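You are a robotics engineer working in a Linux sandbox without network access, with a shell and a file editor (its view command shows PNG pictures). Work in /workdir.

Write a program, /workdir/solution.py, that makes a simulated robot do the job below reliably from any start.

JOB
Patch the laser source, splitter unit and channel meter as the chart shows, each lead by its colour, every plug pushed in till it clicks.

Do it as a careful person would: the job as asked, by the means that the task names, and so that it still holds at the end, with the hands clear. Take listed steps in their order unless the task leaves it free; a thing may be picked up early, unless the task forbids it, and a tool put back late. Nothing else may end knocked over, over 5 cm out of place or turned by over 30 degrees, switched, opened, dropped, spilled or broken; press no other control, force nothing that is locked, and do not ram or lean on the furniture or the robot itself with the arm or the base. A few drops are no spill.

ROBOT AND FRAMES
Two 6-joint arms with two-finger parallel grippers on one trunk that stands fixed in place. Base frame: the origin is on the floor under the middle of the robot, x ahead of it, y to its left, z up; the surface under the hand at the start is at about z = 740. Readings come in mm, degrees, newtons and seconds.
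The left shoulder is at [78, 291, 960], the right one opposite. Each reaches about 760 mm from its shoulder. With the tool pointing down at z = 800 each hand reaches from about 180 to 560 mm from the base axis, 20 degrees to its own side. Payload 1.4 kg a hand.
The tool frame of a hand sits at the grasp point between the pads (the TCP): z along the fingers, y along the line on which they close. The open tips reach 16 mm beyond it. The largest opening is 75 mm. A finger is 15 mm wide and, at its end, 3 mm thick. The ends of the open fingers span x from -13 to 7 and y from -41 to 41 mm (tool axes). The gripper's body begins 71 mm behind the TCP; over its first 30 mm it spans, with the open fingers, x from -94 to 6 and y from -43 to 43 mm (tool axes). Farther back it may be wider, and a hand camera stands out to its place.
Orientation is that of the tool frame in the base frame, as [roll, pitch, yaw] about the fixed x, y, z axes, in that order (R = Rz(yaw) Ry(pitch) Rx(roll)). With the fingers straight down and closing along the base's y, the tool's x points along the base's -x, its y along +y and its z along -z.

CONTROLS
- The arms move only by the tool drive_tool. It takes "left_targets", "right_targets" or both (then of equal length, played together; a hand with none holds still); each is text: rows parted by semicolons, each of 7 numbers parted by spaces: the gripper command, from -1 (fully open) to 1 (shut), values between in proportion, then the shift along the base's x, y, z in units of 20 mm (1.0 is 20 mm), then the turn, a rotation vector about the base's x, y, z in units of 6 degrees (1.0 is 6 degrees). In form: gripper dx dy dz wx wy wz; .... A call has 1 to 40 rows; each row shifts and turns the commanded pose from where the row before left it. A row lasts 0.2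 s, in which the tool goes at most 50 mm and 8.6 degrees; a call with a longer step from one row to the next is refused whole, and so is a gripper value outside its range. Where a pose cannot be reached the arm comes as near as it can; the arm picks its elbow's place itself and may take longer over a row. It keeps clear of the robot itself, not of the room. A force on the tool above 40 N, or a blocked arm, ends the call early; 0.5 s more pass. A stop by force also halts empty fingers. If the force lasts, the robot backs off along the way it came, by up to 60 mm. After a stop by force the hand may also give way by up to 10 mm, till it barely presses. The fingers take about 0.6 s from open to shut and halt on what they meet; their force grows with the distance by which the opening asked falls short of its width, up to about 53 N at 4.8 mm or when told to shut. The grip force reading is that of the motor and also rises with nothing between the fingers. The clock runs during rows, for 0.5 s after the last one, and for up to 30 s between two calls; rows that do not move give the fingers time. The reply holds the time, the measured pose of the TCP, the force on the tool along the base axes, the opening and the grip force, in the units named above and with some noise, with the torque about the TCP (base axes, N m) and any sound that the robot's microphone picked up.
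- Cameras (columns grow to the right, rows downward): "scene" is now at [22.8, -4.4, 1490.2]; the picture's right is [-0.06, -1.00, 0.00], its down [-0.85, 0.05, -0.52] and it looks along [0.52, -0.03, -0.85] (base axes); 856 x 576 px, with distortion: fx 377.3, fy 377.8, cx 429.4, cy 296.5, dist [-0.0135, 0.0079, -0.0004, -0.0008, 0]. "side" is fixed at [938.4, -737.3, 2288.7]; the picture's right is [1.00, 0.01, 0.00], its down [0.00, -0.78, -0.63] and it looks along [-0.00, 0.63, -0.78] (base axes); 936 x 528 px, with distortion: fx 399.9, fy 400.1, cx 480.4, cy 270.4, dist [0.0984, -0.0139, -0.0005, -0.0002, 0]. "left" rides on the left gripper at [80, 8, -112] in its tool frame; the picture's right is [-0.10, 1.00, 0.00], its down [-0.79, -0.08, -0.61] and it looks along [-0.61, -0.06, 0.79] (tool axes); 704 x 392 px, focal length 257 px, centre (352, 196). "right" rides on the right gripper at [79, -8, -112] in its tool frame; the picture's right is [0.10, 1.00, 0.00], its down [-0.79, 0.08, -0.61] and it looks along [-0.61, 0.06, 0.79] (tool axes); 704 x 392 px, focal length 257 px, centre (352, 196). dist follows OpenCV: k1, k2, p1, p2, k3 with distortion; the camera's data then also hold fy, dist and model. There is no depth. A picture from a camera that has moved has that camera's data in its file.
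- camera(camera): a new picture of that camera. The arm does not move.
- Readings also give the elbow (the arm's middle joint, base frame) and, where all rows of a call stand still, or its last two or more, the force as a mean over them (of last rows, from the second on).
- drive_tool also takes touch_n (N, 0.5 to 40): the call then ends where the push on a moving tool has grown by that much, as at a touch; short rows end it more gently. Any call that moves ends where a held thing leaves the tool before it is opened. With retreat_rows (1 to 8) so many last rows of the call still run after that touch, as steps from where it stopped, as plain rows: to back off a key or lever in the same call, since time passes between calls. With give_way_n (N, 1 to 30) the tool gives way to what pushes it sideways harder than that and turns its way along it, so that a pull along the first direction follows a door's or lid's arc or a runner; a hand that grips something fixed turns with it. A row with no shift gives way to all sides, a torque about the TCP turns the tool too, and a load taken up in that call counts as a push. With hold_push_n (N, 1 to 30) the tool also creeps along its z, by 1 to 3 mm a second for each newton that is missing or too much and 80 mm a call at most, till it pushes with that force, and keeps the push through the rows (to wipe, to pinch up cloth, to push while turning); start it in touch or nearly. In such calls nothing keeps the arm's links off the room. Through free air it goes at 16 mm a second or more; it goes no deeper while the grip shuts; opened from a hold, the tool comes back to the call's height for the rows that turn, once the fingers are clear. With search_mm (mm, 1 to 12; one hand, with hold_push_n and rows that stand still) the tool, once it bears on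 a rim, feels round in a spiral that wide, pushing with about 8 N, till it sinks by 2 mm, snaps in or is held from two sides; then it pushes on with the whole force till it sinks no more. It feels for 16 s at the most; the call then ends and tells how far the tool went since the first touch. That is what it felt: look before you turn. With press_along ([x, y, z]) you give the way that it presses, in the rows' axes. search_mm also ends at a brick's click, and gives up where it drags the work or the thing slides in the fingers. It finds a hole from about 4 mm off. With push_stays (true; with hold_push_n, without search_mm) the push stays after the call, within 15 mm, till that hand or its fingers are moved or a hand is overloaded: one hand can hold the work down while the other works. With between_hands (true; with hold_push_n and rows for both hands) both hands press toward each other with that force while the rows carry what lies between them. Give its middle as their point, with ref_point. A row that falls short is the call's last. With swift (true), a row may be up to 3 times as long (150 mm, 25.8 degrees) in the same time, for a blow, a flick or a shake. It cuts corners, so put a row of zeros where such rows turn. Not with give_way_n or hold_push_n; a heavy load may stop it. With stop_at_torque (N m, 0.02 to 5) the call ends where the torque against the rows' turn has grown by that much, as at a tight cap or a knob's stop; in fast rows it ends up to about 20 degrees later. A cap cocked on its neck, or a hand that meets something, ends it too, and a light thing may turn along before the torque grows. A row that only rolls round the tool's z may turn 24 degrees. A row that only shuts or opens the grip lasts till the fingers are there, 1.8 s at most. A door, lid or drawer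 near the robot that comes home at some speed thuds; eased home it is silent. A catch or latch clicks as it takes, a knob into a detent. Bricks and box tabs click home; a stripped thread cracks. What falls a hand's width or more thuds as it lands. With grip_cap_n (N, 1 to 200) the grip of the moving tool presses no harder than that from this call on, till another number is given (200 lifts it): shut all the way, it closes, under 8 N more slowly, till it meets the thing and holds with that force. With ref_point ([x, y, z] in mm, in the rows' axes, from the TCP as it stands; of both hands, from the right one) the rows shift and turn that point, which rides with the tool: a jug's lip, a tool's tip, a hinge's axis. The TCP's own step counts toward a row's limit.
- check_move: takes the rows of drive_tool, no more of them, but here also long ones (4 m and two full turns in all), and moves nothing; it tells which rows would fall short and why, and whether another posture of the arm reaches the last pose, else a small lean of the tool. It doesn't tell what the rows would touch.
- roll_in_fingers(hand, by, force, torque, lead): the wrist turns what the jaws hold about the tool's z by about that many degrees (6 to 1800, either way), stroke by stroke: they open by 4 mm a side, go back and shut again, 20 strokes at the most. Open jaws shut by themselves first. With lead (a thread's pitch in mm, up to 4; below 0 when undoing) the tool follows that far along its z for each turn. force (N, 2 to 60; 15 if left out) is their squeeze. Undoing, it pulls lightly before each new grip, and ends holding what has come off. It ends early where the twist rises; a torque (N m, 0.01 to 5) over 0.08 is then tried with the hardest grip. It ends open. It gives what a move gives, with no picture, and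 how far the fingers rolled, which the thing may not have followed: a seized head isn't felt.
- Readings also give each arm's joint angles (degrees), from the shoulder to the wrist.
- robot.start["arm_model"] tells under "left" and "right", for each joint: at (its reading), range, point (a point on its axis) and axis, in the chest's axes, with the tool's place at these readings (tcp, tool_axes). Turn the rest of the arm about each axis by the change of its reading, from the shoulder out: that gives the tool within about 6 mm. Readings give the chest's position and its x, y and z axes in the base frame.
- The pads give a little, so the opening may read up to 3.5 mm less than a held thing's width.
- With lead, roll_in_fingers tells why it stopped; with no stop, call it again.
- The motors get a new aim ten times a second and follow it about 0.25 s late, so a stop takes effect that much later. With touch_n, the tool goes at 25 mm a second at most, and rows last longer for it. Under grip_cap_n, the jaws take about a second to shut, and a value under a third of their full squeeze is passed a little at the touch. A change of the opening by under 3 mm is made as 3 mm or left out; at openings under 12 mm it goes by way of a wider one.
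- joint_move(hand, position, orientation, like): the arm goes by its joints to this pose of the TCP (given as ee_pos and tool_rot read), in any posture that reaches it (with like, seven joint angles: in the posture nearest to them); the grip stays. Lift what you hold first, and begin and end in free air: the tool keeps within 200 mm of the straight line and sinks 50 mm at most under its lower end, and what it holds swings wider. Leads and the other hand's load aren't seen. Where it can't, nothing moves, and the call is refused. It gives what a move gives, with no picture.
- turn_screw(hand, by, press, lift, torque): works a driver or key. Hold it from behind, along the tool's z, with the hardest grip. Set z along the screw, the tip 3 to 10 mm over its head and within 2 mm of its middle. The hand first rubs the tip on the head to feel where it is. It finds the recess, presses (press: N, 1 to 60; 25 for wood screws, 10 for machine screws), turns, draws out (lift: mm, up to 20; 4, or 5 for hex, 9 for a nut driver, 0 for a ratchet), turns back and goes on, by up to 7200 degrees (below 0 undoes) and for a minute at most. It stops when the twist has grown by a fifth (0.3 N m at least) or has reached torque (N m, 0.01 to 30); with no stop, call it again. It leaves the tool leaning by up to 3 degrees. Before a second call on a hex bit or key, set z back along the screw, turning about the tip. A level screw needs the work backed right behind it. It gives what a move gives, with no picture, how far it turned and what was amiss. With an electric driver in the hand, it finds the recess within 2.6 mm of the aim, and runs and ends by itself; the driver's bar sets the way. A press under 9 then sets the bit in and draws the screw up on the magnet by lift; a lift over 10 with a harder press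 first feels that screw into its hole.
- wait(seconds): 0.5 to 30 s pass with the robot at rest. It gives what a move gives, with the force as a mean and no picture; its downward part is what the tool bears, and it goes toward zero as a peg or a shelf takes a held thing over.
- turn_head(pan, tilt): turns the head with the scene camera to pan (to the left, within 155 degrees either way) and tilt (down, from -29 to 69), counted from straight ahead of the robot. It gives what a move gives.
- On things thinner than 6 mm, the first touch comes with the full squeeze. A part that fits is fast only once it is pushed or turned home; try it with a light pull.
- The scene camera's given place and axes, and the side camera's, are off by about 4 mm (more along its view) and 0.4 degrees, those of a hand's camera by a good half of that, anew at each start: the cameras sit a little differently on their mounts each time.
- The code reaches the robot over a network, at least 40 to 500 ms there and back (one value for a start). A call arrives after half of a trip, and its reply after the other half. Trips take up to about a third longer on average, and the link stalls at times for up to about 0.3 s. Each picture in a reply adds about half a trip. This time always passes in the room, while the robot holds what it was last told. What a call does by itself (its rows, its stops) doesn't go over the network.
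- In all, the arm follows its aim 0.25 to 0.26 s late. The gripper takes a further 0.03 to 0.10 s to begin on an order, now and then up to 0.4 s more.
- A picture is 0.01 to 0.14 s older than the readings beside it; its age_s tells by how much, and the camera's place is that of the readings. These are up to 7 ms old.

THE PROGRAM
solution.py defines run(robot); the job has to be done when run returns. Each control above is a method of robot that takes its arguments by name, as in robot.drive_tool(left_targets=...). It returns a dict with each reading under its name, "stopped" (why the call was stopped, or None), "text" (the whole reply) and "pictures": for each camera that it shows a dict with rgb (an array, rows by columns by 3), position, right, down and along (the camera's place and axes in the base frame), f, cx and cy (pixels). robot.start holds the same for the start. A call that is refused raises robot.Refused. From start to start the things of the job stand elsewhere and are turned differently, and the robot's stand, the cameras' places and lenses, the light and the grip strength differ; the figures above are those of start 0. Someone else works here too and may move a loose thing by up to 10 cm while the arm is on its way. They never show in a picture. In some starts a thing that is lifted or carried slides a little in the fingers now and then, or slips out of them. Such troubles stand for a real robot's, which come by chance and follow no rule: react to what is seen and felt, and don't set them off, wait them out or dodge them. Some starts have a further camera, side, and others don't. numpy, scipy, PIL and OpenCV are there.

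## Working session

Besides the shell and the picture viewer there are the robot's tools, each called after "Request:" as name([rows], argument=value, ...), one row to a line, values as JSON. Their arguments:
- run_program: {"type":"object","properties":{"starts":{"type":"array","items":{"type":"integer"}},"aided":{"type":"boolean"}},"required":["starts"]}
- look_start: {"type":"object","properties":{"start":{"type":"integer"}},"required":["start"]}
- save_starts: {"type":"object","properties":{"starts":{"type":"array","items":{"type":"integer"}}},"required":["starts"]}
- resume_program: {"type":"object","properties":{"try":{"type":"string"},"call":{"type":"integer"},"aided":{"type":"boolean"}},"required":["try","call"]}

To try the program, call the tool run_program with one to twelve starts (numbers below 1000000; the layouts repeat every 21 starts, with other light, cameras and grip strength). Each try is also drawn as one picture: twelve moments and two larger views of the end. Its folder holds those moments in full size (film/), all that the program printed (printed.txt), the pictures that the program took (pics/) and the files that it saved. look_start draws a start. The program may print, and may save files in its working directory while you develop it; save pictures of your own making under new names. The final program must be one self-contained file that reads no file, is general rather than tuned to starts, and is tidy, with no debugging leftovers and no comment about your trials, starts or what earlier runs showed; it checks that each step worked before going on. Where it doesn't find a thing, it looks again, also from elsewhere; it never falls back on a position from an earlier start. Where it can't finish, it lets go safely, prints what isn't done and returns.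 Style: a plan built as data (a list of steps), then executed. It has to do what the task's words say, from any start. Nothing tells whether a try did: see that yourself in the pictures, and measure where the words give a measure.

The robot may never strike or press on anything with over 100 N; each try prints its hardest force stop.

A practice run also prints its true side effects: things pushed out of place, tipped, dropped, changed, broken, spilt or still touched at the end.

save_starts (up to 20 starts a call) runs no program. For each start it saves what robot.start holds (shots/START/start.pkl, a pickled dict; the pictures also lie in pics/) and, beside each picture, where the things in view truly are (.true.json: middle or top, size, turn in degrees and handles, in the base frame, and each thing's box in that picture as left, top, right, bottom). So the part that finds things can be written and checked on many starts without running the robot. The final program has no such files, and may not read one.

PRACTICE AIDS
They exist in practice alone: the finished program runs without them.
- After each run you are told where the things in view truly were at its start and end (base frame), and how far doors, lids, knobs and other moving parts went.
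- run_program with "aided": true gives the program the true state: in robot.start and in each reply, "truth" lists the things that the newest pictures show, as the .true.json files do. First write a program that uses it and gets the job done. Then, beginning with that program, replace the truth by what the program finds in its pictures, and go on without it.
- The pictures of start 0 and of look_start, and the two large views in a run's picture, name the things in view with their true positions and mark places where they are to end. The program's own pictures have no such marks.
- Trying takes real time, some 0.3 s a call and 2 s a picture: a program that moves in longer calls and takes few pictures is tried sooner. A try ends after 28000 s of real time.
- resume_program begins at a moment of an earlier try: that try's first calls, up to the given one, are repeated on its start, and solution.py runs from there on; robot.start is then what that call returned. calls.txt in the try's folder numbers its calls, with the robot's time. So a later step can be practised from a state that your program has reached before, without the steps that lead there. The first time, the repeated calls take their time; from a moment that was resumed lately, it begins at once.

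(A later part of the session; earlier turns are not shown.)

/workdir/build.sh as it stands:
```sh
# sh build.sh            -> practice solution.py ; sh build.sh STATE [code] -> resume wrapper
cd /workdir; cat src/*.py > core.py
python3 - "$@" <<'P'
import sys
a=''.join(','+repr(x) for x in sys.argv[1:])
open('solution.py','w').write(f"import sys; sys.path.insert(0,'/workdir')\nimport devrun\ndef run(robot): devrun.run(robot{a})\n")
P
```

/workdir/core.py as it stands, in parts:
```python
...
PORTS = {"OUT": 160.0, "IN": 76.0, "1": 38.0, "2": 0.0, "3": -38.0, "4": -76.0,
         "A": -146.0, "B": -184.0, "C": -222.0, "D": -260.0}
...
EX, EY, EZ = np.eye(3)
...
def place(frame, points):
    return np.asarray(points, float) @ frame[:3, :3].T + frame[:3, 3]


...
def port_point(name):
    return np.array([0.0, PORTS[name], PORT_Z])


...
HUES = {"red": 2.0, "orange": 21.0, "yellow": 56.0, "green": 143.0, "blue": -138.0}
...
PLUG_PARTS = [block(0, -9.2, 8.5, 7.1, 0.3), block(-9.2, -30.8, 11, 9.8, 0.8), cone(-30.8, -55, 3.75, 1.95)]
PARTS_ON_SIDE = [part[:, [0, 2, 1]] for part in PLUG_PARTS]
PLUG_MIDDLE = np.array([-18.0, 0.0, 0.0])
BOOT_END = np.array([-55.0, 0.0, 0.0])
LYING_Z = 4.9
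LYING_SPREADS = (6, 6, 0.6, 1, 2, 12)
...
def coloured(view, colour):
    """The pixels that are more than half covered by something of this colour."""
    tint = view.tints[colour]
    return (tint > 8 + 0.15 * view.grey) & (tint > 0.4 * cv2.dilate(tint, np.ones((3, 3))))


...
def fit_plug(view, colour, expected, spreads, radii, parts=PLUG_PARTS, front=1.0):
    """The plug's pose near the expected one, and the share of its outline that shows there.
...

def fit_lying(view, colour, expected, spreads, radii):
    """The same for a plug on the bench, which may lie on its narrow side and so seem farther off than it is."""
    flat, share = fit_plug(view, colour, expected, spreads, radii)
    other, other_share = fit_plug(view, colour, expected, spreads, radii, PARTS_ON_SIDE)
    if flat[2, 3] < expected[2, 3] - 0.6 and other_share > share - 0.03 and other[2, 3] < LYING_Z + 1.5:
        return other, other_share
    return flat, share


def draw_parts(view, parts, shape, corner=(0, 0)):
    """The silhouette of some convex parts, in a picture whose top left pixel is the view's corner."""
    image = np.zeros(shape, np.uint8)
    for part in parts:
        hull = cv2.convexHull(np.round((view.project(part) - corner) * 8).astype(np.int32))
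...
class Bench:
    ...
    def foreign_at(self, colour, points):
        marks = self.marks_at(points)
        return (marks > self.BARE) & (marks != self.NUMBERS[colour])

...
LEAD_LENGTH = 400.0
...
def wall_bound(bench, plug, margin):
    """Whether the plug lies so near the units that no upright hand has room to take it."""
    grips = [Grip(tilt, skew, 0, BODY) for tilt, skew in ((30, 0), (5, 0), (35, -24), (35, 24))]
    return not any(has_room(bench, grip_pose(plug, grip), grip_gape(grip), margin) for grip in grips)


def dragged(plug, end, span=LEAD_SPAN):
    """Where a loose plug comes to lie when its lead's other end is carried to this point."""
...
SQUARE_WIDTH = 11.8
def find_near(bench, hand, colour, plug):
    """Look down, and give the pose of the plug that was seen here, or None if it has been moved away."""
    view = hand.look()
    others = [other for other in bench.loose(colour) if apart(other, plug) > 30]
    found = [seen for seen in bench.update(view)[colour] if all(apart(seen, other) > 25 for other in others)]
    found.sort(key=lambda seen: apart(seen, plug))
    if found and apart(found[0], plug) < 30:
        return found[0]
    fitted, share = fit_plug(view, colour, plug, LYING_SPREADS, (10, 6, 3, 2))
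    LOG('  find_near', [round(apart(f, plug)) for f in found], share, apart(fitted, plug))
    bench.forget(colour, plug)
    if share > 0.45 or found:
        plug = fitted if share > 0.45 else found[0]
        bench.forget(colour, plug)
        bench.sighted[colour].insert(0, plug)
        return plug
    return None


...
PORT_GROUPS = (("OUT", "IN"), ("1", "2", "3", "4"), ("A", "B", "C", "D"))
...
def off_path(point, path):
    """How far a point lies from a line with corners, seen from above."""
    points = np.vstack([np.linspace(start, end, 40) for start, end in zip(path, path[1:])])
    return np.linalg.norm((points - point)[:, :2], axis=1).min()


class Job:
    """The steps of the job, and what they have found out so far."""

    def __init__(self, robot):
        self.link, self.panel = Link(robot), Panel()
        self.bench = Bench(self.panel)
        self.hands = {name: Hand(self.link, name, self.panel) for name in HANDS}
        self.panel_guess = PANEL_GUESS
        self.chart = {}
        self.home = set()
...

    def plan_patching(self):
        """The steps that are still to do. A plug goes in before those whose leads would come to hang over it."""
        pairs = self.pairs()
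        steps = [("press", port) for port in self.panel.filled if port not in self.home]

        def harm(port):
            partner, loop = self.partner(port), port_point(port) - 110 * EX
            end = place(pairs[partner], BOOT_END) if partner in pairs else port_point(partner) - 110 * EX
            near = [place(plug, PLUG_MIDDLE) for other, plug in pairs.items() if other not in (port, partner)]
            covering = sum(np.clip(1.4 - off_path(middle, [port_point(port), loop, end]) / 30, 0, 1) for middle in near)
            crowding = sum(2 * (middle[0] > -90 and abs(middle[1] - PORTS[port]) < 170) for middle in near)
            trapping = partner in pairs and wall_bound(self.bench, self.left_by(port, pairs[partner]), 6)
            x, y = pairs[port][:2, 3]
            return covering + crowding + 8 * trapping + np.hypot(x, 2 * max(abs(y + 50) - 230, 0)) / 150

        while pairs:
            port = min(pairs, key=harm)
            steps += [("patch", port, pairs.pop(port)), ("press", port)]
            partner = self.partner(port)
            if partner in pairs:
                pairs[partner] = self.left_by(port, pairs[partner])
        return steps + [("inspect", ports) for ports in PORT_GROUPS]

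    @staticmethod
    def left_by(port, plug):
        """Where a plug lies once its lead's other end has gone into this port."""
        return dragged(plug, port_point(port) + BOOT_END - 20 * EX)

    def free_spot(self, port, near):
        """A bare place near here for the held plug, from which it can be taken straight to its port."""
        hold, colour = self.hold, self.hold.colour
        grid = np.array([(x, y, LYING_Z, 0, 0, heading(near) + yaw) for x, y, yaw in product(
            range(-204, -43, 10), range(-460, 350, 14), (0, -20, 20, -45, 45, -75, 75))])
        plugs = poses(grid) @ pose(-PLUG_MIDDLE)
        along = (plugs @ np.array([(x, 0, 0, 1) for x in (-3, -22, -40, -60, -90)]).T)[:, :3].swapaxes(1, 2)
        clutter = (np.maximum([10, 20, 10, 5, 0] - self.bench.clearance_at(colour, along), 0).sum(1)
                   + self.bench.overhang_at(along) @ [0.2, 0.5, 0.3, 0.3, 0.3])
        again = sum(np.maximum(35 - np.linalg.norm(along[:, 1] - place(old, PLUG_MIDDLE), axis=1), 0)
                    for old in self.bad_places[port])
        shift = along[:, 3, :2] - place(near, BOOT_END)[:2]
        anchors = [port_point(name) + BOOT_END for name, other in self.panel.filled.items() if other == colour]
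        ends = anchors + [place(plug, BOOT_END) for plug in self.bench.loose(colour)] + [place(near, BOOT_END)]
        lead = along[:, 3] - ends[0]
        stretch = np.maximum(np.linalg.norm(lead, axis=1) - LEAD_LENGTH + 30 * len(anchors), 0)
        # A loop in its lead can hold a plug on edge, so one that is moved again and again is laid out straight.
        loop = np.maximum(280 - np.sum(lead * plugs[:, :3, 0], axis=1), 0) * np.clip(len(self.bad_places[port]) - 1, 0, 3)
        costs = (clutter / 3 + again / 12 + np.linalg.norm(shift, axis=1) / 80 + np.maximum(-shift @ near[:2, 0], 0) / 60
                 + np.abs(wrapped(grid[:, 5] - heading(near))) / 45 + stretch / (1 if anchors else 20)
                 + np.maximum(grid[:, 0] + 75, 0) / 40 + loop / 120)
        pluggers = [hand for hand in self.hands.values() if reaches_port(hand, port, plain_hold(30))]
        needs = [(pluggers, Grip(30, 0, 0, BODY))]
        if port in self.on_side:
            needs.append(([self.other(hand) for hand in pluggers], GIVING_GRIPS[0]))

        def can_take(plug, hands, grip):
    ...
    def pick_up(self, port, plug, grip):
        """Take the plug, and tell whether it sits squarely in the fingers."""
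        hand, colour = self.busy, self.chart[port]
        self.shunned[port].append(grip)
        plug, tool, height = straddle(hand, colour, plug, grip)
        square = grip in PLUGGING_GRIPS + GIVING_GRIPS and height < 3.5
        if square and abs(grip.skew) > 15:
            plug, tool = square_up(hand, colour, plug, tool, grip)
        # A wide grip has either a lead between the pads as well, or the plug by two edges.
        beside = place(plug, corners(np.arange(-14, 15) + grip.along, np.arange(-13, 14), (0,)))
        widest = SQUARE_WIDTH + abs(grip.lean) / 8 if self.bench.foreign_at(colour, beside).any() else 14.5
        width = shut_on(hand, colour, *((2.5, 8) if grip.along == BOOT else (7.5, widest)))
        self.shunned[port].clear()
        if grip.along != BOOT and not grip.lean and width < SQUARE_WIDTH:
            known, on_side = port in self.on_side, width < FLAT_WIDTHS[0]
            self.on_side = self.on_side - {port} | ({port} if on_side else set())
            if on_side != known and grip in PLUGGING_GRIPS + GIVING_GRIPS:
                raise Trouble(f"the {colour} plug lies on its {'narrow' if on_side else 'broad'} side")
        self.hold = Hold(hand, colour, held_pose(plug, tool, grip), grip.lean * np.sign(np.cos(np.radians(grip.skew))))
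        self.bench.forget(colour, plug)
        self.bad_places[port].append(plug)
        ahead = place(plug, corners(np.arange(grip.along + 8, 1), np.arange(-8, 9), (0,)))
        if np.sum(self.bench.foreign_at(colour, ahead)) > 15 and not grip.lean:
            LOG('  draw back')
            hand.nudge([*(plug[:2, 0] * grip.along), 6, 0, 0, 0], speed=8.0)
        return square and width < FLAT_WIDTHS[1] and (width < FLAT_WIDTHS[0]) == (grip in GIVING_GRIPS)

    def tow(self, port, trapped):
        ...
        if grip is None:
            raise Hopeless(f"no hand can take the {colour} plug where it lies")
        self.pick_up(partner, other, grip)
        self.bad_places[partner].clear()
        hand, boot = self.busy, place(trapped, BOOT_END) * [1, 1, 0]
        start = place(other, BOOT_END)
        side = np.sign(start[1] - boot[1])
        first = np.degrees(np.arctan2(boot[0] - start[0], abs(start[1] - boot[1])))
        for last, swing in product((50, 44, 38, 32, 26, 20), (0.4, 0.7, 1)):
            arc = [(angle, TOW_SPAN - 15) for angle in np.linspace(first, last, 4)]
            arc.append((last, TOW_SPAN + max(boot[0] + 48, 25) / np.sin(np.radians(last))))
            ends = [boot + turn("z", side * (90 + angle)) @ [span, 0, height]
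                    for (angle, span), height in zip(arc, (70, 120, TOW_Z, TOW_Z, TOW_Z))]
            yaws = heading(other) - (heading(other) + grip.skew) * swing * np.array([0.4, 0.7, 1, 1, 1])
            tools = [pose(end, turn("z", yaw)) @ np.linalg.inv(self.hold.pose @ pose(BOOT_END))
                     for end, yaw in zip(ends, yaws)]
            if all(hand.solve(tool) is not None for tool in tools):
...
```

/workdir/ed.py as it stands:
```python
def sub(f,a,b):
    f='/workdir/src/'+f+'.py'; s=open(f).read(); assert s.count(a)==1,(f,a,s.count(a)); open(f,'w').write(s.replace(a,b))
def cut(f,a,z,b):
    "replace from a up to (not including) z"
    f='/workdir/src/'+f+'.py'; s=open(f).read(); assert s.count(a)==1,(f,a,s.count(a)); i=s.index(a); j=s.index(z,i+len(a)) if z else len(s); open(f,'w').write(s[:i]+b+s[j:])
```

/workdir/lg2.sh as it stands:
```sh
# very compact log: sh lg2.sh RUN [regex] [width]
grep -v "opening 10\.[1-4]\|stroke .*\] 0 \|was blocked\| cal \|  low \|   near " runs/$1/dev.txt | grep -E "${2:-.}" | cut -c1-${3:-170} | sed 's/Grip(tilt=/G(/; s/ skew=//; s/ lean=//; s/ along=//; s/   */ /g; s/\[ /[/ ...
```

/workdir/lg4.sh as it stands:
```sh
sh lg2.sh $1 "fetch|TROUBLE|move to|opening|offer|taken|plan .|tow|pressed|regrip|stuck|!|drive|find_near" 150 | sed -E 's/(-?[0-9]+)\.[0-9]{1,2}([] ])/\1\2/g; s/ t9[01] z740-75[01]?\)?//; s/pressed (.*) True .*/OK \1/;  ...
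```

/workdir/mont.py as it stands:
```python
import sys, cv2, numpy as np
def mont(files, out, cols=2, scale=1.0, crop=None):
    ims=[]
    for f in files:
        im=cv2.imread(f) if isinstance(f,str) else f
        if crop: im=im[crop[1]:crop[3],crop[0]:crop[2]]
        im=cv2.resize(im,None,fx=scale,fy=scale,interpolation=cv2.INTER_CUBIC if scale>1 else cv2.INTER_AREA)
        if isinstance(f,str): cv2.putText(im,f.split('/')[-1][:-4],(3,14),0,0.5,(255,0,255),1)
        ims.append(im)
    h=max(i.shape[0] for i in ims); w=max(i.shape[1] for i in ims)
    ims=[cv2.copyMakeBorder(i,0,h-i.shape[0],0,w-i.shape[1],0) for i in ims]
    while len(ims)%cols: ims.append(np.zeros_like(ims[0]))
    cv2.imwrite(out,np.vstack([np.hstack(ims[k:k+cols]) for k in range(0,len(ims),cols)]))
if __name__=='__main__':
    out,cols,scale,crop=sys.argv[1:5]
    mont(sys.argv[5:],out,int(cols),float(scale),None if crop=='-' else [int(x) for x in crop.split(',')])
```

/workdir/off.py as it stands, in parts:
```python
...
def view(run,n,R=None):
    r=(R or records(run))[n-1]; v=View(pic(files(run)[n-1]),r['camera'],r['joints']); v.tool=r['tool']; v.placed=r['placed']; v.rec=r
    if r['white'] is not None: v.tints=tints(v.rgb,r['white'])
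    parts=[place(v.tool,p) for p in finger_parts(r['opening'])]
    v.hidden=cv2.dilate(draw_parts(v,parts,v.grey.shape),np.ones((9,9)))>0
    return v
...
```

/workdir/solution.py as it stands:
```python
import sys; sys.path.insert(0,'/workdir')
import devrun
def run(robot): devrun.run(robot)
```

```bash
cd /workdir && for r in 048_start7 048_start11 048_start4 048_start6 048_start9; do echo "== $r"; sh lg4.sh $r | grep -v "OK\|offer\|taken" | grep -v "G(3[05],0,0,-22.5) 0 " | cut -c1-125; done
```

```text
== 048_start7
45 p21 plan 2(6,112) D(-25,-192)
47 p22 fetch orange 2 [6 113 4] 86 T(511 161 745 y86
51 p23 fetch orange A [-24 -397 4] -93 right G(35,12,0,-22.5) 1 T(481 -295 745 y-94
61 p25 tow 50 [-323 -214 150.] [6 113 4] -> [-14 59 4] 52.22
62 p25 move to [-75 -435 4] -93 0.0
72 p26 fetch orange 2 [-44 58 5] 62 right G(35,0,0,-22.5) 3 T(449 110 745 y62
74 p27 fetch green D [-24 -192 4] -81 right G(3,180,-10,-22.5) 3 T(476 -91 745 y-81
85 p29 opening 10.5
85 p29 move to [-55 -195 4] -61 10.0
99 p31 plan 2(-44,58) IN(-163,-226) OUT(-43,266) 3(-121,310) 1(-200,321) C(-106,-180) D(-56,-202) B(-226,-289) 4(-220,222) A(
101 p32 fetch orange 2 [-44 58 4] 60 right G(35,0,0,-22.5) 1 T(448 110 745 y60
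214 p61 opening 9.0
214 p61 TROUBLE OUT the yellow plug lies on its narrow side
237 p65 opening 9.0
237 p65 move to [-159 12 4] 33 0.0
251 p66 find_near [31] 0 28.41
251 p66 fetch yellow OUT [-192 32 5] 59 right G(3,0,0,-9.0) 1 T(300 84 745 y-121
261 p68 opening 10.0
261 p68 TROUBLE OUT the yellow plug lies on its broad side
267 p69 fetch yellow OUT [-193 31 4] 59 left G(35,180,0,-9.0) 3 T(300 84 745 y-120
277 p71 move to [-165 116 4] 63 -0.0
410 p100 fetch blue C [-98 -184 4] -82 left G(35,0,0,-22.5) 4 T(404 -80 747 y-90 t92 z739-755)
420 p102 opening 9.2
420 p102 TROUBLE C the blue plug lies on its narrow side
427 p103 fetch blue C [-98 -179 4] -80 right G(35,180,0,-9.0) 2 T(403 -80 747 y-93 t93 z739-756)
437 p105 opening 9.1
437 p105 move to [-159 -50 4] -34 -0.0
450 p106 fetch blue C [-148 -52 4] -24 left G(3,0,0,-9.0) 0 T(332 34 746 y-104
460 p108 opening 9.1
511 p119 fetch green D [-51 -187 4] -84 right G(35,12,0,-22.5) 1 T(450 -85 746 y-108
520 p121 opening 9.0
520 p121 TROUBLE D the green plug lies on its narrow side
525 p122 fetch green D [-48 -184 4] -72 right G(20,180,0,-22.5) 0 T(448 -85 746 y-104
534 p124 opening 9.0
534 p124 move to [-132 -138 4] -51 -0.0
547 p125 fetch green D [-132 -145 5] -54 left G(3,0,0,-9.0) 0 T(358 -47 747 y-544)
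556 p127 opening 8.9
611 p138 fetch red B [-226 -289 4] -91 left G(40,0,0,-22.5) 0 T(280 -188 745 y-91
650 p147 fetch red 4 [-219 207 4] 94 left G(25,0,0,-22.5) 0 T(286 256 745 y94
743 p171 pressed A False [5 -0 0] T(484 -71 784 y0 t86 z777-791)
756 p175 regrip [-0 0 1 0 0 0]
== 048_start11
43 p20 plan 2(5,142)
45 p21 fetch orange 2 [5 142 4] 91 T(510 191 745 y91
49 p22 fetch orange A [17. -366 5] -89 right G(35,180,0,-22.5) 0 T(522 -266 745 y-89 t91 z739-75
61 p24 drive ["row 31 (row 31: the arm would meet the robot's body; short by 14 mm and 0 degrees)"]
61 p24 TROUBLE 2 the right arm stopped: right hand out of reach, approached as far as the arm can
61 p24 move to [-214 -264 4] -125 -0.0
74 p25 find_near [41] 0 9.32
74 p25 fetch orange 2 [7 99 5] 57 left G(3,180,24,-41.0) 8 T(500 153 745 y56
87 p30 fetch orange 2 [7 97 4] 56 left G(3,180,24,-41.0) 6 T(500 153 745 y56
98 p32 opening 4.9
98 p32 move to [-63 156 4] 55 -24.0
109 p33 plan 2(-61,155) IN(-152,-195) 1(-112,179) 3(5,309) D(-91,-190) C(-205,-300) A(-218,-267) 4(-226,94) B(-115,-403) OUT(
192 p58 fetch yellow IN [-154 -211 4] -86 left G(20,0,0,-41.0) 3 T(353 -106 745 y-85
201 p60 opening 5.1
201 p60 move to [-152 -169 4] -85 0.0
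347 p97 fetch green D [-89 -180 4] -102 right G(35,180,0,-22.5) 2 T(421 -79 745 y-102
349 p98 fetch green D [-89 -178 4] -102 right G(35,180,0,-22.5) 0 T(421 -79 745 y-102
359 p100 move to [-64 -223 4] -57 -0.0
429 p116 fetch blue C [-199 -296 4] -122 right G(35,180,0,-22.5) 0 T(320 -200 745 y-122
438 p118 move to [-179 -337 4] -77 -0.0
523 p136 pressed A False [4 -0 -0] T(484 -71 781 y-1 t92 z775-787)
538 p140 regrip [0 0 -0 0 -0 -0]
== 048_start4
45 p21 plan D(-29,-180) 1(-33,112)
47 p22 fetch green D [-30 -182 4] -92 left G(3,0,31,-41.0) 8 T(427 22 745 y-92
60 p24 opening 5.2
60 p24 move to [-84 -169 4] -92 31.0
73 p26 fetch blue 1 [-32 113 4] 90 left G(40,-12,0,-22.5) 1 T(423 261 745 y90 t89 z740-751)
82 p28 move to [-90 103 4] 78 0.0
93 p29 plan 3(9,326) 1(-89,105) A(-45,-266) OUT(-159,248) IN(-214,-256) 2(-90,245) 4(-190,73) C(-7,-396) D(-85,-171) B(-67,-4
95 p30 fetch green 3 [9 328 4] 86 left G(30,-12,0,-22.5) 1 T(463 475 745 y86
180 p51 move to [-89 75 4] 75 0.0
229 p61 fetch orange A [-45 -266 5.] -84 left G(35,0,0,-22.5) 9 T(410 -62 745 y-83
443 p117 fetch red 4 [-190 69 4] 118 right G(35,0,0,-22.5) 2 T(278 222 745 y118 t89 z740-751)
484 p127 fetch blue C [-4 -356 4] -81 right G(20,0,0,-22.5) 0 T(445 -155 745 y-81
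493 p129 move to [-51 -365 4] -81 0.0
542 p139 fetch green D [-71 -170 4] -91 right G(3,180,-17,-41.0) 8 T(385 32 746 y-180
546 p140 fetch green D [-73 -166 4] -90 right G(3,180,-17,-14) 4 T(385 32 746 y-180
558 p142 opening 9.2
558 p142 move to [-144 -296. 4] -90 17.0
579 p145 opening 9.0
579 p145 TROUBLE D the green plug lies on its narrow side
584 p146 fetch green D [-146 -298 4] -91 left G(3,0,0,-9.0) 0 T(312 -93 746 y28 t88 z740-753)
594 p148 opening 9.0
611 p150 opening 10.6
== 048_start6
45 p21 plan 3(-10,109) A(-18,-226)
47 p22 fetch green 3 [-11 110 4] 86 left G(3,0,-24,-41.0) 6 T(443 159 745 y86
59 p24 opening 5.0
59 p24 move to [-86 102 4] 66 -24.0
74 p26 fetch orange A [-19 -225 5] -71 right G(40,24,0,-22.5) 7 T(429 -125 745 y-71
85 p29 opening 10.5
85 p29 move to [-61 -220 4] -45 0.0
96 p30 plan 1(-169,206) A(-56,-230) 3(-85,105) 4(-208,169) D(-42,-387) C(-162,-297) OUT(-157,114) IN(-172,-269) 2(-107,277) B
175 p51 fetch green 3 [-86 106 4] 70 right G(35,0,0,-22.5) 2 T(360 156 745 y70
332 p89 fetch yellow OUT [-156 115 4] 91 left G(25,-24,0,-22.5) 2 T(299 163 745 y91
375 p99 find_near [] 0 0.0
384 p102 fetch yellow IN [-190 -243 4] -95 left G(35,0,0,-22.5) 2 T(268 -143 745 y-94
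450 p120 fetch orange 2 [-100 244 4] 98 left G(25,0,0,-22.5) 0 T(359 293 745 y98
521 p139 opening 9.0
521 p139 TROUBLE B the red plug lies on its narrow side
527 p140 fetch red B [-212 -333 4] -90 right G(3,0,0,-9.0) 0 T(243 -229 746 y179 t91 z739-752)
536 p142 opening 9.0
552 p144 opening 10.5
605 p159 pressed B False [4 -0 -0] T(432 -109 785 y0 t84 z777-792)
621 p163 regrip [-0 -0 -0 0 -0 0]
622 p163 opening 10.5
== 048_start9
45 p21 plan 2(-45,145) A(-85,-358) 1(-114,221) D(-96,-198) C(-129,-289) 3(-90,180) 4(-171,79) IN(-220,-231) OUT(-166,278) B(-
48 p22 fetch orange 2 [-48 150 5] 86 right G(40,0,0,-22.5) 0 T(408 194 745 y85
107 p38 fetch orange A [-85 -354 5] -99 right G(35,12,0,-22.5) 1 T(373 -253 745 y-99
202 p62 fetch green D [-98 -196 4] -90 right G(35,180,0,-9.0) 7 T(358 -96 745 y-90
212 p64 opening 10.0
212 p64 move to [-87 -308 4] -70 -0.0
218 p64 move to [-86 -252 4] -64 -0.0
232 p65 fetch green D [-81 -248 4] -74 right G(20,0,0,-14) 11 T(366 -148 745 y-73
241 p67 move to [-153 -222 4] -53 0.0
290 p77 fetch blue C [-131 -275 4] -94 right G(20,180,0,-41.0) 2 T(326 -175 745 y-94 t93 z739-752)
300 p79 opening 5.4
301 p79 move to [-149 -337 4] -74 -0.0
371 p94 find_near [] 0 0.0
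415 p105 fetch red 4 [-174 81 4] 97 right G(35,0,0,-22.5) 3 T(287 130 745 y97
```

```bash
cd /workdir && python3 - <<'E'
from ed import *
cut('g_job','    def plan_patching(self):','    def free_spot(','''    def plan_patching(self):
        """The steps that are still to do, in the order that lays the fewest leads over plugs still to be taken."""
        pairs = self.pairs()

        @lru_cache(maxsize=None)
        def lying(port, partner_done):
            partner = self.partner(port)
            end = port_point(partner) + BOOT_END - 20 * EX
            return dragged(pairs[port], end) if partner_done and partner in pairs else pairs[port]

        @lru_cache(maxsize=None)
        def trapped(port, partner_done):
            return wall_bound(self.bench, lying(port, partner_done), 6)

        @lru_cache(maxsize=None)
        def hindered(port, partner_done, ends):
            free = self.partner(ends[0])
            return hindrance(lying(port, partner_done), ends, lying(free, True) if free in pairs else None)

        def risk(port, left):
            partner_done = self.partner(port) not in left
            leads = [tuple(end for end in PORTS if self.chart[end] == colour and end not in left)
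                     for colour in HUES if colour != self.chart[port]]
            cover = sum(hindered(port, partner_done, ends) for ends in leads if ends)
            x, y = pairs[port][:2, 3]
            remote = np.hypot(x, 2 * max(abs(y + 50) - 230, 0)) / 150
            return cover + cover ** 2 + 8 * trapped(port, partner_done) + 0.03 * remote * len(left)

        @lru_cache(maxsize=None)
        def best(left):
            rests = {port: best(left - {port}) for port in left}
            return min(((risk(port, left) + cost, [port] + rest) for port, (cost, rest) in rests.items()), default=(0, []))

        order = best(frozenset(pairs))[1]
        steps = [("press", port) for port in self.panel.filled if port not in self.home]
        for count, port in enumerate(order):
            steps += [("patch", port, lying(port, self.partner(port) not in order[count:])), ("press", port)]
        return steps + [("inspect", ports) for ports in PORT_GROUPS]

''')
sub('g_job','''class Job:
''','''def hindrance(plug, ends, free_plug):
    """How much a lead with its ends in these ports, one or two, will be in the way of taking this plug."""
    middle, behind = place(plug, [PLUG_MIDDLE, -70 * EX])
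    mouths = [port_point(port) for port in ends]
    crowding = sum(2 * np.clip(2 - off_path(middle, [mouth, mouth - 60 * EX]) / 30, 0, 1)
                   + 0.3 * np.clip(2.2 - off_path(behind, [mouth, mouth - 60 * EX]) / 25, 0, 1) for mouth in mouths)
    if len(ends) == 1:
        path = [mouths[0], mouths[0] - 110 * EX] + ([] if free_plug is None else [place(free_plug, BOOT_END)])
        return crowding + np.clip(1.1 - off_path(middle, path) / 50, 0, 0.8)
    width = abs(mouths[0][1] - mouths[1][1])
    beyond = np.abs(middle - np.mean(mouths, axis=0))[:2] - [55 + (LEAD_LENGTH - width) / 2, width / 2 + 40]
    return crowding + 0.7 * max(1 - np.linalg.norm(np.maximum(beyond, 0)) / 60, 0)


class Job:
''')
sub('g_job','product((50, 44, 38, 32, 26, 20), (0.4, 0.7, 1))','product((38, 32, 26, 44, 20), (0.4, 0.7, 1))')
sub('bb_plug','''def fit_lying(view, colour, expected, spreads, radii):
    """The same for a plug on the bench, which may lie on its narrow side and so seem farther off than it is."""
    flat, share = fit_plug(view, colour, expected, spreads, radii)
    other, other_share = fit_plug(view, colour, expected, spreads, radii, PARTS_ON_SIDE)
    if flat[2, 3] < expected[2, 3] - 0.6 and other_share > share - 0.03 and other[2, 3] < LYING_Z + 1.5:
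        return other, other_share
    return flat, share
''','''def fit_lying(view, colour, expected, spreads, radii):
    """The same for a plug on the bench, with the share counted out of what other leads leave open.

    The plug may lie on its narrow side and so seem farther off than it is.
    """
    plug, share = fit_plug(view, colour, expected, spreads, radii)
    other, other_share = fit_plug(view, colour, expected, spreads, radii, PARTS_ON_SIDE)
    if plug[2, 3] < expected[2, 3] - 0.6 and other_share > share - 0.03 and other[2, 3] < LYING_Z + 1.5:
        plug, share = other, other_share
    silhouette = draw_parts(view, [place(plug, part) for part in PLUG_PARTS], view.grey.shape) > 0
    covered = sum(coloured(view, lead)[silhouette].sum() for lead in HUES if lead != colour)
    return plug, share / max(1 - covered / max(silhouette.sum(), 1), 0.5)
''')
sub('f_work','fitted, share = fit_plug(view, colour, plug, LYING_SPREADS, (10, 6, 3, 2))','fitted, share = fit_lying(view, colour, plug, LYING_SPREADS, (10, 6, 3, 2))')
sub('g_job','''        again = sum(np.maximum(35 - np.linalg.norm(along[:, 1] - place(old, PLUG_MIDDLE), axis=1), 0)
                    for old in self.bad_places[port])
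''','''        again = sum(np.maximum(1 - np.linalg.norm(along[:, 1] - place(old, PLUG_MIDDLE), axis=1) / radius, 0)
                    for old, radius in self.bad_places[port])
''')
sub('g_job','again / 12','3 * again')
sub('g_job','''        widest = SQUARE_WIDTH + abs(grip.lean) / 8 if self.bench.foreign_at(colour, beside).any() else 14.5
''','''        crowded = self.bench.foreign_at(colour, beside).any()
        widest = SQUARE_WIDTH + abs(grip.lean) / 8 if crowded else 14.5
''')
sub('g_job','self.bad_places[port].append(plug)','self.bad_places[port].append((plug, 80 if crowded else 35))')
E
cat >> devrun.py <<'E'
_load2=load
def load(name,robot=None):
    job=_load2(name,robot)
    if not hasattr(job.link,'adrift'): job.link.adrift=set()
    job.bad_places={p:[x if isinstance(x,tuple) else (x,35) for x in v] for p,v in job.bad_places.items()}
    return job
E
sh build.sh; cat > t_order.py <<'E'
import devrun,sys,time,re
from off import *
for d in sorted(glob.glob('runs/04[458]_start*')):
    L=[l for l in open(d+'/dev.txt') if '] plan ' in l and l.count('(')>=8]
    if not L: continue
    n=int(L[0][1:5]); f=f'{d}/st_{n}.pkl'
    if not os.path.exists(f): print(d,'no',n); continue
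    try: job=devrun.load(f)
    except Exception as e: print(d,e); continue
    t=time.time(); plan=job.plan_patching()
    print(d[5:],'%.1fs'%(time.time()-t)); print('  old',L[0].split('plan ')[1].strip()); print('  new',' '.join(f'{s[1]}({s[2][0, 3]:.0f},{s[2][1, 3]:.0f})' for s in plan if len(s) > 2))
E
python3 t_order.py
```

```text
044_start10 2.1s
  old 1(-42,67) 3(-72,321) OUT(-147,128) IN(-191,-265) A(-73,-255) D(-70,-169) 2(-74,243) 4(-217,99) C(26,-390) B(-138,-406)
  new D(-70,-169) A(-73,-255) 1(-42,67) 4(-217,99) 2(-74,243) 3(-56,180) IN(-215,-378) OUT(-147,128) B(-138,-406) C(26,-390)
044_start13 2.8s
  old 3(-8,321) 2(-35,209) IN(-108,-178) 1(-126,210) OUT(-117,333) 4(-201,177) D(-50,-167) A(-68,-295) C(-134,-300) B(-186,-333)
  new IN(-108,-178) 2(-35,209) A(-68,-295) C(-134,-300) 3(-8,321) D(-50,-167) 4(-201,177) B(-186,-333) OUT(-117,333) 1(-126,210)
044_start5 2.1s
  old 1(-94,82) 2(-50,130) IN(-171,-217) 3(20,305) OUT(-119,290) 4(-217,120) A(-8,-366) D(-50,-186) C(-88,-392) B(-205,-391)
  new 3(20,305) D(-50,-186) 2(-50,130) 1(-94,82) IN(-171,-217) A(-8,-366) 4(-217,120) C(-88,-392) OUT(-119,290) B(-205,-391)
044_start8 2.2s
  old 1(-106,128) 3(-92,336) IN(-161,-248) A(-51,-261) D(-88,-175) 2(-60,249) 4(-170,79) C(-90,-371) OUT(-143,262) B(-213,-427)
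  new D(-88,-175) 3(-89,180) A(-51,-261) 1(-106,128) IN(-161,-248) 4(-170,79) 2(-60,249) C(-90,-371) OUT(-143,262) B(-213,-427)
045_start11 2.7s
  old 2(5,144) IN(-149,-208) 1(-112,180) 3(5,310) OUT(-193,300) D(-91,-191) A(-52,-368) C(-205,-300) 4(-223,93) B(-114,-406)
  new 3(5,310) D(-91,-191) 2(5,144) IN(-149,-208) 1(-112,180) 4(-223,93) A(-52,-368) C(-205,-300) B(-114,-406) OUT(-193,300)
045_start12 2.4s
  old 2(-39,118) IN(-170,-166) 3(-29,268) 1(-60,312) OUT(-140,344) A(-79,-391) C(-111,-196) D(-114,-114) 4(-212,124) B(-162,-389)
  new C(-111,-196) 3(-29,268) D(-114,-114) 2(-39,118) IN(-170,-166) 4(-212,124) A(-79,-391) B(-162,-389) 1(-66,218) OUT(-140,344)
045_start2 2.3s
  old A(-53,-225) 3(-68,117) IN(-104,-195) 1(-144,220) 2(-47,287) D(-46,-394) C(-146,-290) 4(-186,131) B(-179,-380) OUT(-124,315)
  new 3(-68,117) IN(-104,-195) A(-53,-225) C(-146,-290) 1(-144,212) 4(-186,131) 2(-47,287) D(-46,-394) B(-179,-380) OUT(-124,315)
045_start20 2.4s
  old C(-126,-334) 2(-31,80) 3(-105,209) 1(-142,178) IN(-163,-270) 4(-207,109) OUT(-191,242) A(-67,-421) D(-95,-303) B(-182,-401)
  new D(-95,-303) C(-126,-334) 2(-31,80) 1(-142,178) IN(-163,-270) 3(-104,179) 4(-207,109) OUT(-191,242) A(-67,-421) B(-182,-401)
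045_start3 2.6s
  old 1(-98,65) 2(-89,239) A(-104,-263) 3(-99,159) OUT(-145,188) IN(-156,-272) 4(-222,167) B(-192,-342) C(-34,-400) D(-120,-347)
  new 1(-98,65) A(-104,-263) 2(-89,239) 3(-99,159) IN(-160,-321) 4(-222,167) OUT(-145,188) B(-192,-342) D(-120,-347) C(-34,-400)
045_start7 2.8s
  old D(-62,-194) C(-106,-179) 2(-33,18) 3(-108,179) IN(-163,-226) OUT(-43,267) 1(-177,206) B(-226,-289) 4(-220,221) A(-74,-440)
  new IN(-163,-226) D(-62,-194) C(-106,-179) 2(-33,18) B(-226,-289) 4(-220,221) 3(-108,179) 1(-177,206) OUT(-43,267) A(-74,-440)
048_start11 2.4s
  old 2(-61,155) IN(-152,-195) 1(-112,179) 3(5,309) D(-91,-190) C(-205,-300) A(-218,-267) 4(-226,94) B(-115,-403) OUT(-193,300)
  new IN(-152,-195) 2(-61,155) 1(-112,179) 3(5,309) D(-91,-190) C(-205,-300) 4(-226,94) A(-218,-267) B(-115,-403) OUT(-193,300)
048_start14 2.1s
  old 2(-65,74) 1(-121,136) IN(-166,-354) 4(-111,287) 3(8,308) OUT(-180,139) B(-194,-216) C(-77,-373) A(-37,-426) D(-138,-176)
  new 2(-65,74) 3(8,308) D(-138,-176) 1(-121,136) IN(-166,-354) OUT(-180,139) 4(-111,287) B(-194,-216) A(-37,-426) C(-77,-373)
048_start4 2.1s
  old 3(9,326) 1(-89,105) A(-45,-266) OUT(-159,248) IN(-214,-256) 2(-90,245) 4(-190,73) C(-7,-396) D(-85,-171) B(-67,-418)
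  new 3(9,326) D(-85,-171) A(-45,-266) 4(-190,73) 2(-90,245) 1(-89,105) OUT(-159,248) IN(-214,-256) C(-7,-396) B(-67,-418)
048_start6 2.6s
  old 1(-169,206) A(-56,-230) 3(-85,105) 4(-208,169) D(-42,-387) C(-162,-297) OUT(-157,114) IN(-172,-269) 2(-107,277) B(-222,-342)
  new A(-56,-230) 2(-107,277) 3(-85,105) 1(-169,206) 4(-208,169) IN(-191,-392) OUT(-157,114) B(-222,-342) C(-162,-297) D(-42,-387)
048_start7 2.9s
  old 2(-44,58) IN(-163,-226) OUT(-43,266) 3(-121,310) 1(-200,321) C(-106,-180) D(-56,-202) B(-226,-289) 4(-220,222) A(-77,-437)
  new D(-56,-202) C(-106,-180) 2(-44,58) IN(-163,-226) B(-226,-289) 4(-220,222) 3(-108,179) 1(-176,206) OUT(-43,266) A(-77,-437)
048_start9 3.3s
  old 2(-45,145) A(-85,-358) 1(-114,221) D(-96,-198) C(-129,-289) 3(-90,180) 4(-171,79) IN(-220,-231) OUT(-166,278) B(-112,-426)
  new D(-96,-198) A(-85,-358) 3(-90,180) C(-129,-289) 4(-171,79) 2(-45,145) 1(-114,216) IN(-220,-231) OUT(-166,278) B(-112,-426)
```

```bash
cd /workdir && ls runs/048_start14 | grep "st_5[5-9]\|st_6[0-3]"; sh build.sh 048_start14/st_597.pkl "job.execute([('patch','D',job.bench.loose('green')[0]),('press','D'),('park',)])"; cat solution.py; sed -n 590,602p runs/048_start14/calls.txt | cut -c1-120
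```

```text
st_551.pkl
st_57.pkl
st_584.pkl
st_595.pkl
import sys; sys.path.insert(0,'/workdir')
import devrun
def run(robot): devrun.run(robot,'048_start14/st_597.pkl',"job.execute([('patch','D',job.bench.loose('green')[0]),('press','D'),('park',)])")
590 1017.8 s drive_tool
591 1019.2 s drive_tool
592 1020.9 s drive_tool
593 1022.1 s drive_tool
594 1023.9 s drive_tool
595 1025.6 s drive_tool
596 1027.7 s drive_tool
597 1031.9 s drive_tool
598 1039.4 s drive_tool
599 1039.9 s camera
600 1041.6 s drive_tool
601 1047.4 s drive_tool
602 1047.8 s camera
```

```bash
cd /workdir && sh build.sh 048_start14/st_595.pkl "job.execute([('patch','D',job.bench.loose('green')[0]),('press','D'),('park',)])"
```

```text
(no output)
```

Request:
resume_program(try="048_start14", call=595, aided=true)

```text
start 14: the program ran to its end; ended at 1225 s after 103 calls; force stops 0; side effects: none; picture: runs/049_start14/film.png
truly, at the start (base frame, mm): red test lead middle [302.0, 160.0, 742.0]; red test plug middle [340.0, 385.0, 745.0], turned -10.0 degrees; red test plug middle [264.0, -65.0, 745.0], turned 172.0 degrees; yellow test lead middle [296.0, 20.0, 743.0]; yellow test plug middle [276.0, 237.0, 745.0], turned 0.0 degrees; yellow test plug middle [289.0, -202.0, 745.0], turned -178.0 degrees; blue test lead middle [357.0, 7.0, 742.0]; blue test plug middle [337.0, 235.0, 745.0], turned 5.0 degrees; blue test plug middle [376.0, -221.0, 745.0], turned -175.0 degrees; green test lead middle [406.0, 185.0, 742.0]; green test plug middle [458.0, 408.0, 745.0], turned -13.0 degrees; green test plug middle [332.0, -29.0, 745.0], turned 146.0 degrees; orange test lead middle [432.0, -46.0, 742.0]; orange test plug middle [444.0, 182.0, 745.0], turned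 -3.0 degrees; orange test plug middle [420.0, -274.0, 745.0], turned 177.0 degrees
truly, at the end (base frame, mm): red test lead middle [334.0, 29.0, 762.0]; red test plug middle [438.0, 49.0, 782.0], turned -90.0 degrees; red test plug middle [438.0, -59.0, 782.0], turned 89.0 degrees; yellow test lead middle [351.0, 184.0, 758.0]; yellow test plug middle [438.0, 285.0, 782.0], turned -90.0 degrees; yellow test plug middle [438.0, 201.0, 782.0], turned -90.0 degrees; blue test lead middle [353.0, 3.0, 762.0]; blue test plug middle [438.0, 162.0, 782.0], turned -88.0 degrees; blue test plug middle [438.0, -97.0, 783.0], turned -90.0 degrees; green test lead middle [377.0, 94.0, 764.0]; green test plug middle [438.0, 87.0, 782.0], turned -90.0 degrees; green test plug middle [305.0, -55.0, 746.0], turned 99.0 degrees; orange test lead middle [350.0, -9.0, 766.0]; orange test plug middle [438.0, 124.0, 782.0], turned -88.0 degrees; orange test plug middle [438.0, -21.0, 782.0], turned -90.0 degrees; splice deck middle [310.0, -640.0, 746.0], turned -93.0 degrees
port D: the green plug has slipped in the fingers
port D: the left arm stopped: stopped in row 2 (left hand): the arm was blocked; the commanded pose is now the measured one
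patch: no loose green plug shows
```

```bash
cd /workdir; sh lg2.sh 049_start14 "." 170; python3 off.py 049_start14 1,2,3,4,5,6,7,8,9,10,11,12 3 0.7
```

```text
[599 p 1 1039] find_near [] 0.21 8.17
[626 p 12 1093] find_near [] 0.56 2.39
[626 p 12 1093] fetch green D [-154.91 -194.4 5.] -118 left G(35,0,0,-22.5) 23.4 T(315 -45 745 y-119 t90 z740-750)
[634 p 14 1103] touch share 0.64 miss [0.64 2.67 1.19] [-152.77 -192.67 5.22] False T(315 -45 745 y-119 t90 z740-750)
[635 p 14 1106] draw back
[638 p 15 1110] hold 0.19 [0.64 -1.49 13.13] 10.2 T(321 -24 775 y-120 t91 z769-780)
[638 p 15 1110] TROUBLE D the green plug has slipped in the fingers
[638 p 15 1110] move to [-212.8 -251.7 4.9] -119.28 0.0
[645 p 15 1124] drive ["row 1 (row 1: the arm would meet the robot's body; short by 5.0 mm and 1.0 degrees)"]
[649 p 15 1132] renew left [1.2 -1.5 -1.5 3.3 -1.4 -0.4] [-0.2 0.2 -0.1 -0.2 1. -0.1]
[655 p 17 1145] renew right [-0.8 -0.1 -0. 0.2 -0.6 -0.7] [0. 0. 0. 0. 0. 0.]
[695 p 35 1218] TROUBLE3 patch no loose green plug shows
[698 p 35 1225] home 9 missing ['D'] cpu 16.43
```

View /workdir/v/a.png

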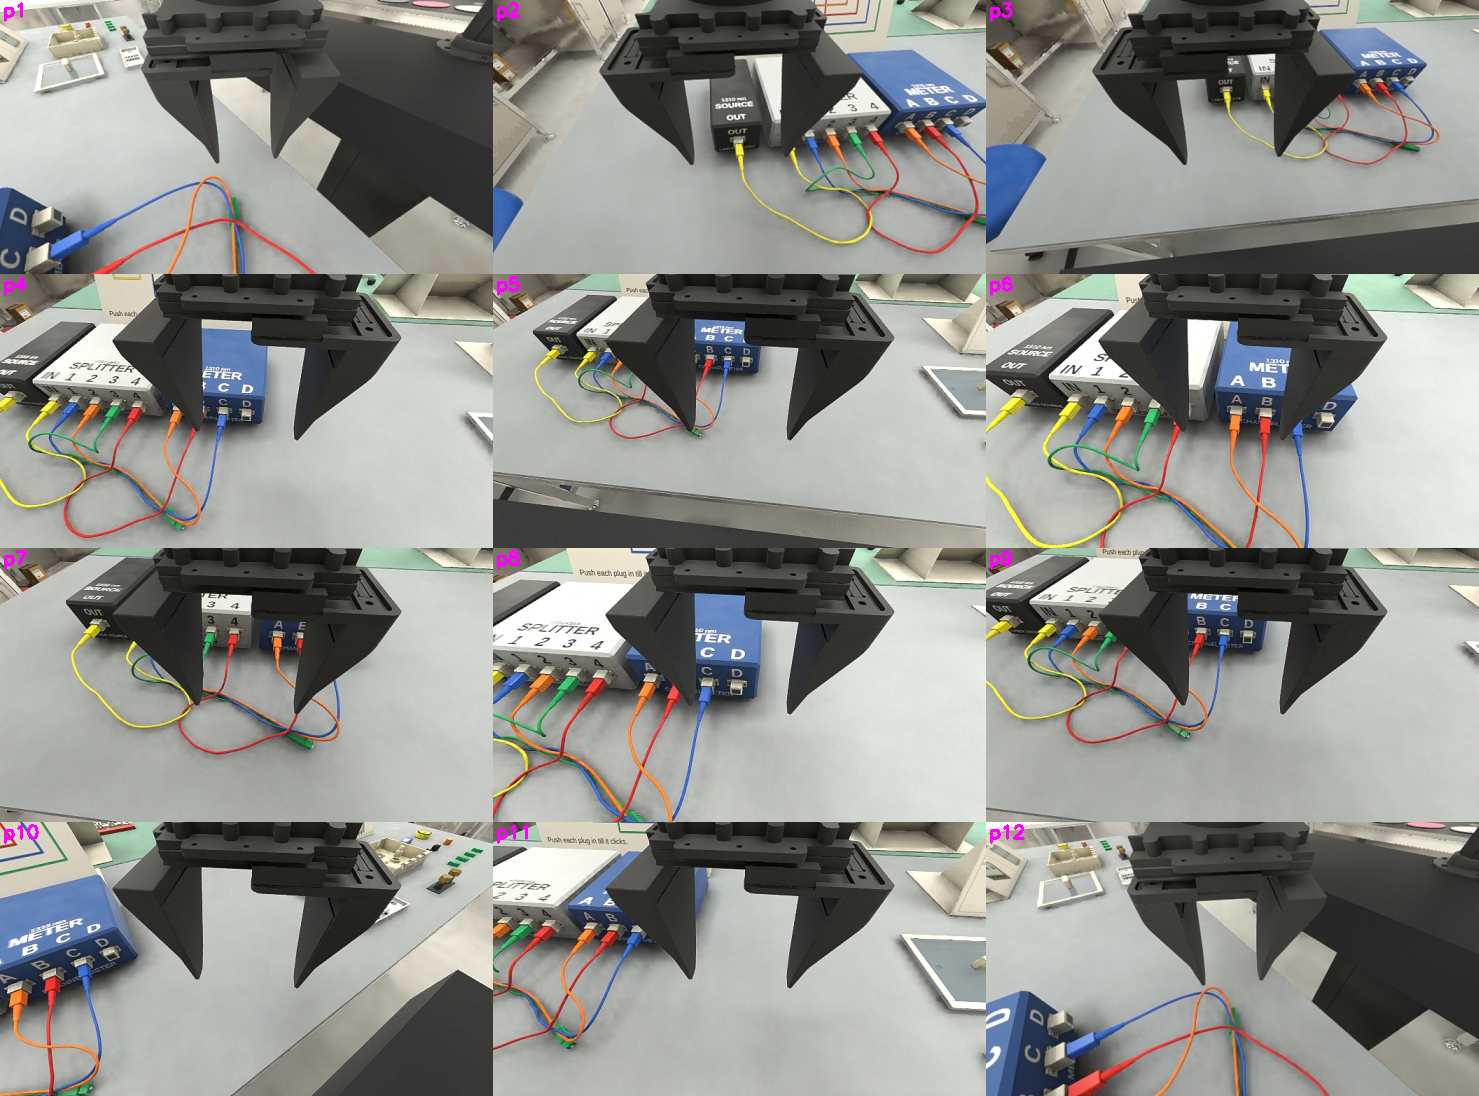

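```bash
cd /workdir && python3 off.py 049_start14 13,14,15,18,19,20 2 1; grep -n "^63[5-9]\|^64[0-9]" runs/049_start14/drv.txt | cut -c1-230
```

```text
26:635 l 30.0 q [ 46.5  40.  105.5  17.3  54.3 -66.1] aim-q [-0.24  1.28 -0.34 -0.12 -0.   -0.39] at [-138.5 -169.3   17.5] lag [ 0.6  2.  -7.6] F [-0.7, 0.1, 2.4]
27:636 l 8.0 q [ 43.5  39.3 106.7  19.4  53.1 -70. ] aim-q [-0.37  0.33 -0.27  0.18  0.55 -0.11] at [-131.6 -150.    18.2] lag [ 3.4  2.6 -2. ] F [2.3, -3.5, -1.2]
28:637 l 12.0 q [ 43.3  35.  105.5  25.6  53.2 -70.1] aim-q [-0.2   0.22 -0.46 -0.27  0.43  0.02] at [-132.9 -147.    47.9] lag [ 4.6 -0.7  0.2] F [0.7, -0.5, -0.5]
29:639 l 12.0 q [ 43.4  29.3 101.5  35.5  53.3 -70.2] aim-q [-0.22  0.03 -0.63 -0.06  0.36  0.09] at [-133.3 -147.2   97.7] lag [ 4.9 -1.   2.3] F [0.7, -1.3, -1.7]
30:640 l 20.0 q [ 55.8  32.8 102.9  24.4  65.2 -53.1] aim-q [ 2.62  0.67 -1.14 -3.7  -7.42  0.24] at [-173.6 -191.2   63.9] lag [-26.2 -35.6  10.5] F [5.7, 6.0, -0.6]
31:641 l 15.0 q [ 56.1  37.9 105.4  16.5  65.7 -53. ] aim-q [ 2.43  1.09 -1.17 -3.74 -7.9   0.21] at [-173.1 -192.    23.8] lag [-26.8 -34.8   7.5] F [5.9, 7.1, 2.0]
32:642 l 6.0 q [ 56.3  38.4 105.2  15.7  65.2 -53.1] aim-q [  3.96   1.01  -1.61  -5.27 -13.02   0.23] at [-174.  -195.6   21.8] lag [-47.3 -51.8  17.8] F [8.2, 11.7, 2.3]
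33:643 l 6.0 q [ 56.5  38.7 104.7  15.7  64.7 -53.1] aim-q [  5.34   0.82  -1.63  -7.02 -17.79   0.31] at [-175.  -199.2   22. ] lag [-67.5 -64.4  28.2] F [10.6, 15.7, 2.7]
34:644 l 6.0 q [ 56.7  38.7 104.8  15.   64.3 -53.3] aim-q [  6.57   0.8   -1.93  -8.11 -22.23   0.57] at [-176.1 -202.6   22.6] lag [-86.9 -73.2  38.3] F [14.7, 18.0, 3.7]
35:645 l 6.0 q [ 56.4  38.4 104.7  17.6  67.8 -53.9] aim-q [0. 0. 0. 0. 0. 0.] at [-169.7 -189.3   21.9] lag [0. 0. 0.] F [0.7, 2.4, 0.7]
36:646 l 30.0 q [ 56.1  38.4 105.1  16.6  66.8 -53.5] aim-q [ 0.33 -0.01 -0.46  0.98  1.   -0.42] at [-170.  -190.2   21. ] lag [0.2 0.8 0.6] F [0.9, 1.8, 0.3]
37:647 l 12.0 q [ 55.7  29.9  99.4  31.5  66.9 -53.2] aim-q [ 0.73 -1.13 -0.98  1.91  0.96 -0.63] at [-169.3 -188.1   94.8] lag [-1.9 -1.6 10.8] F [1.8, 2.5, -2.3]
38:648 l 25.0 q [ 55.3  27.6  95.4  37.3  69.2 -53.4] aim-q [ 1.21 -1.46 -1.53  3.34 -1.39 -0.4 ] at [-158.5 -186.1  124.9] lag [-13.1  -4.   15.9] F [4.5, -0.1, -4.4]
```

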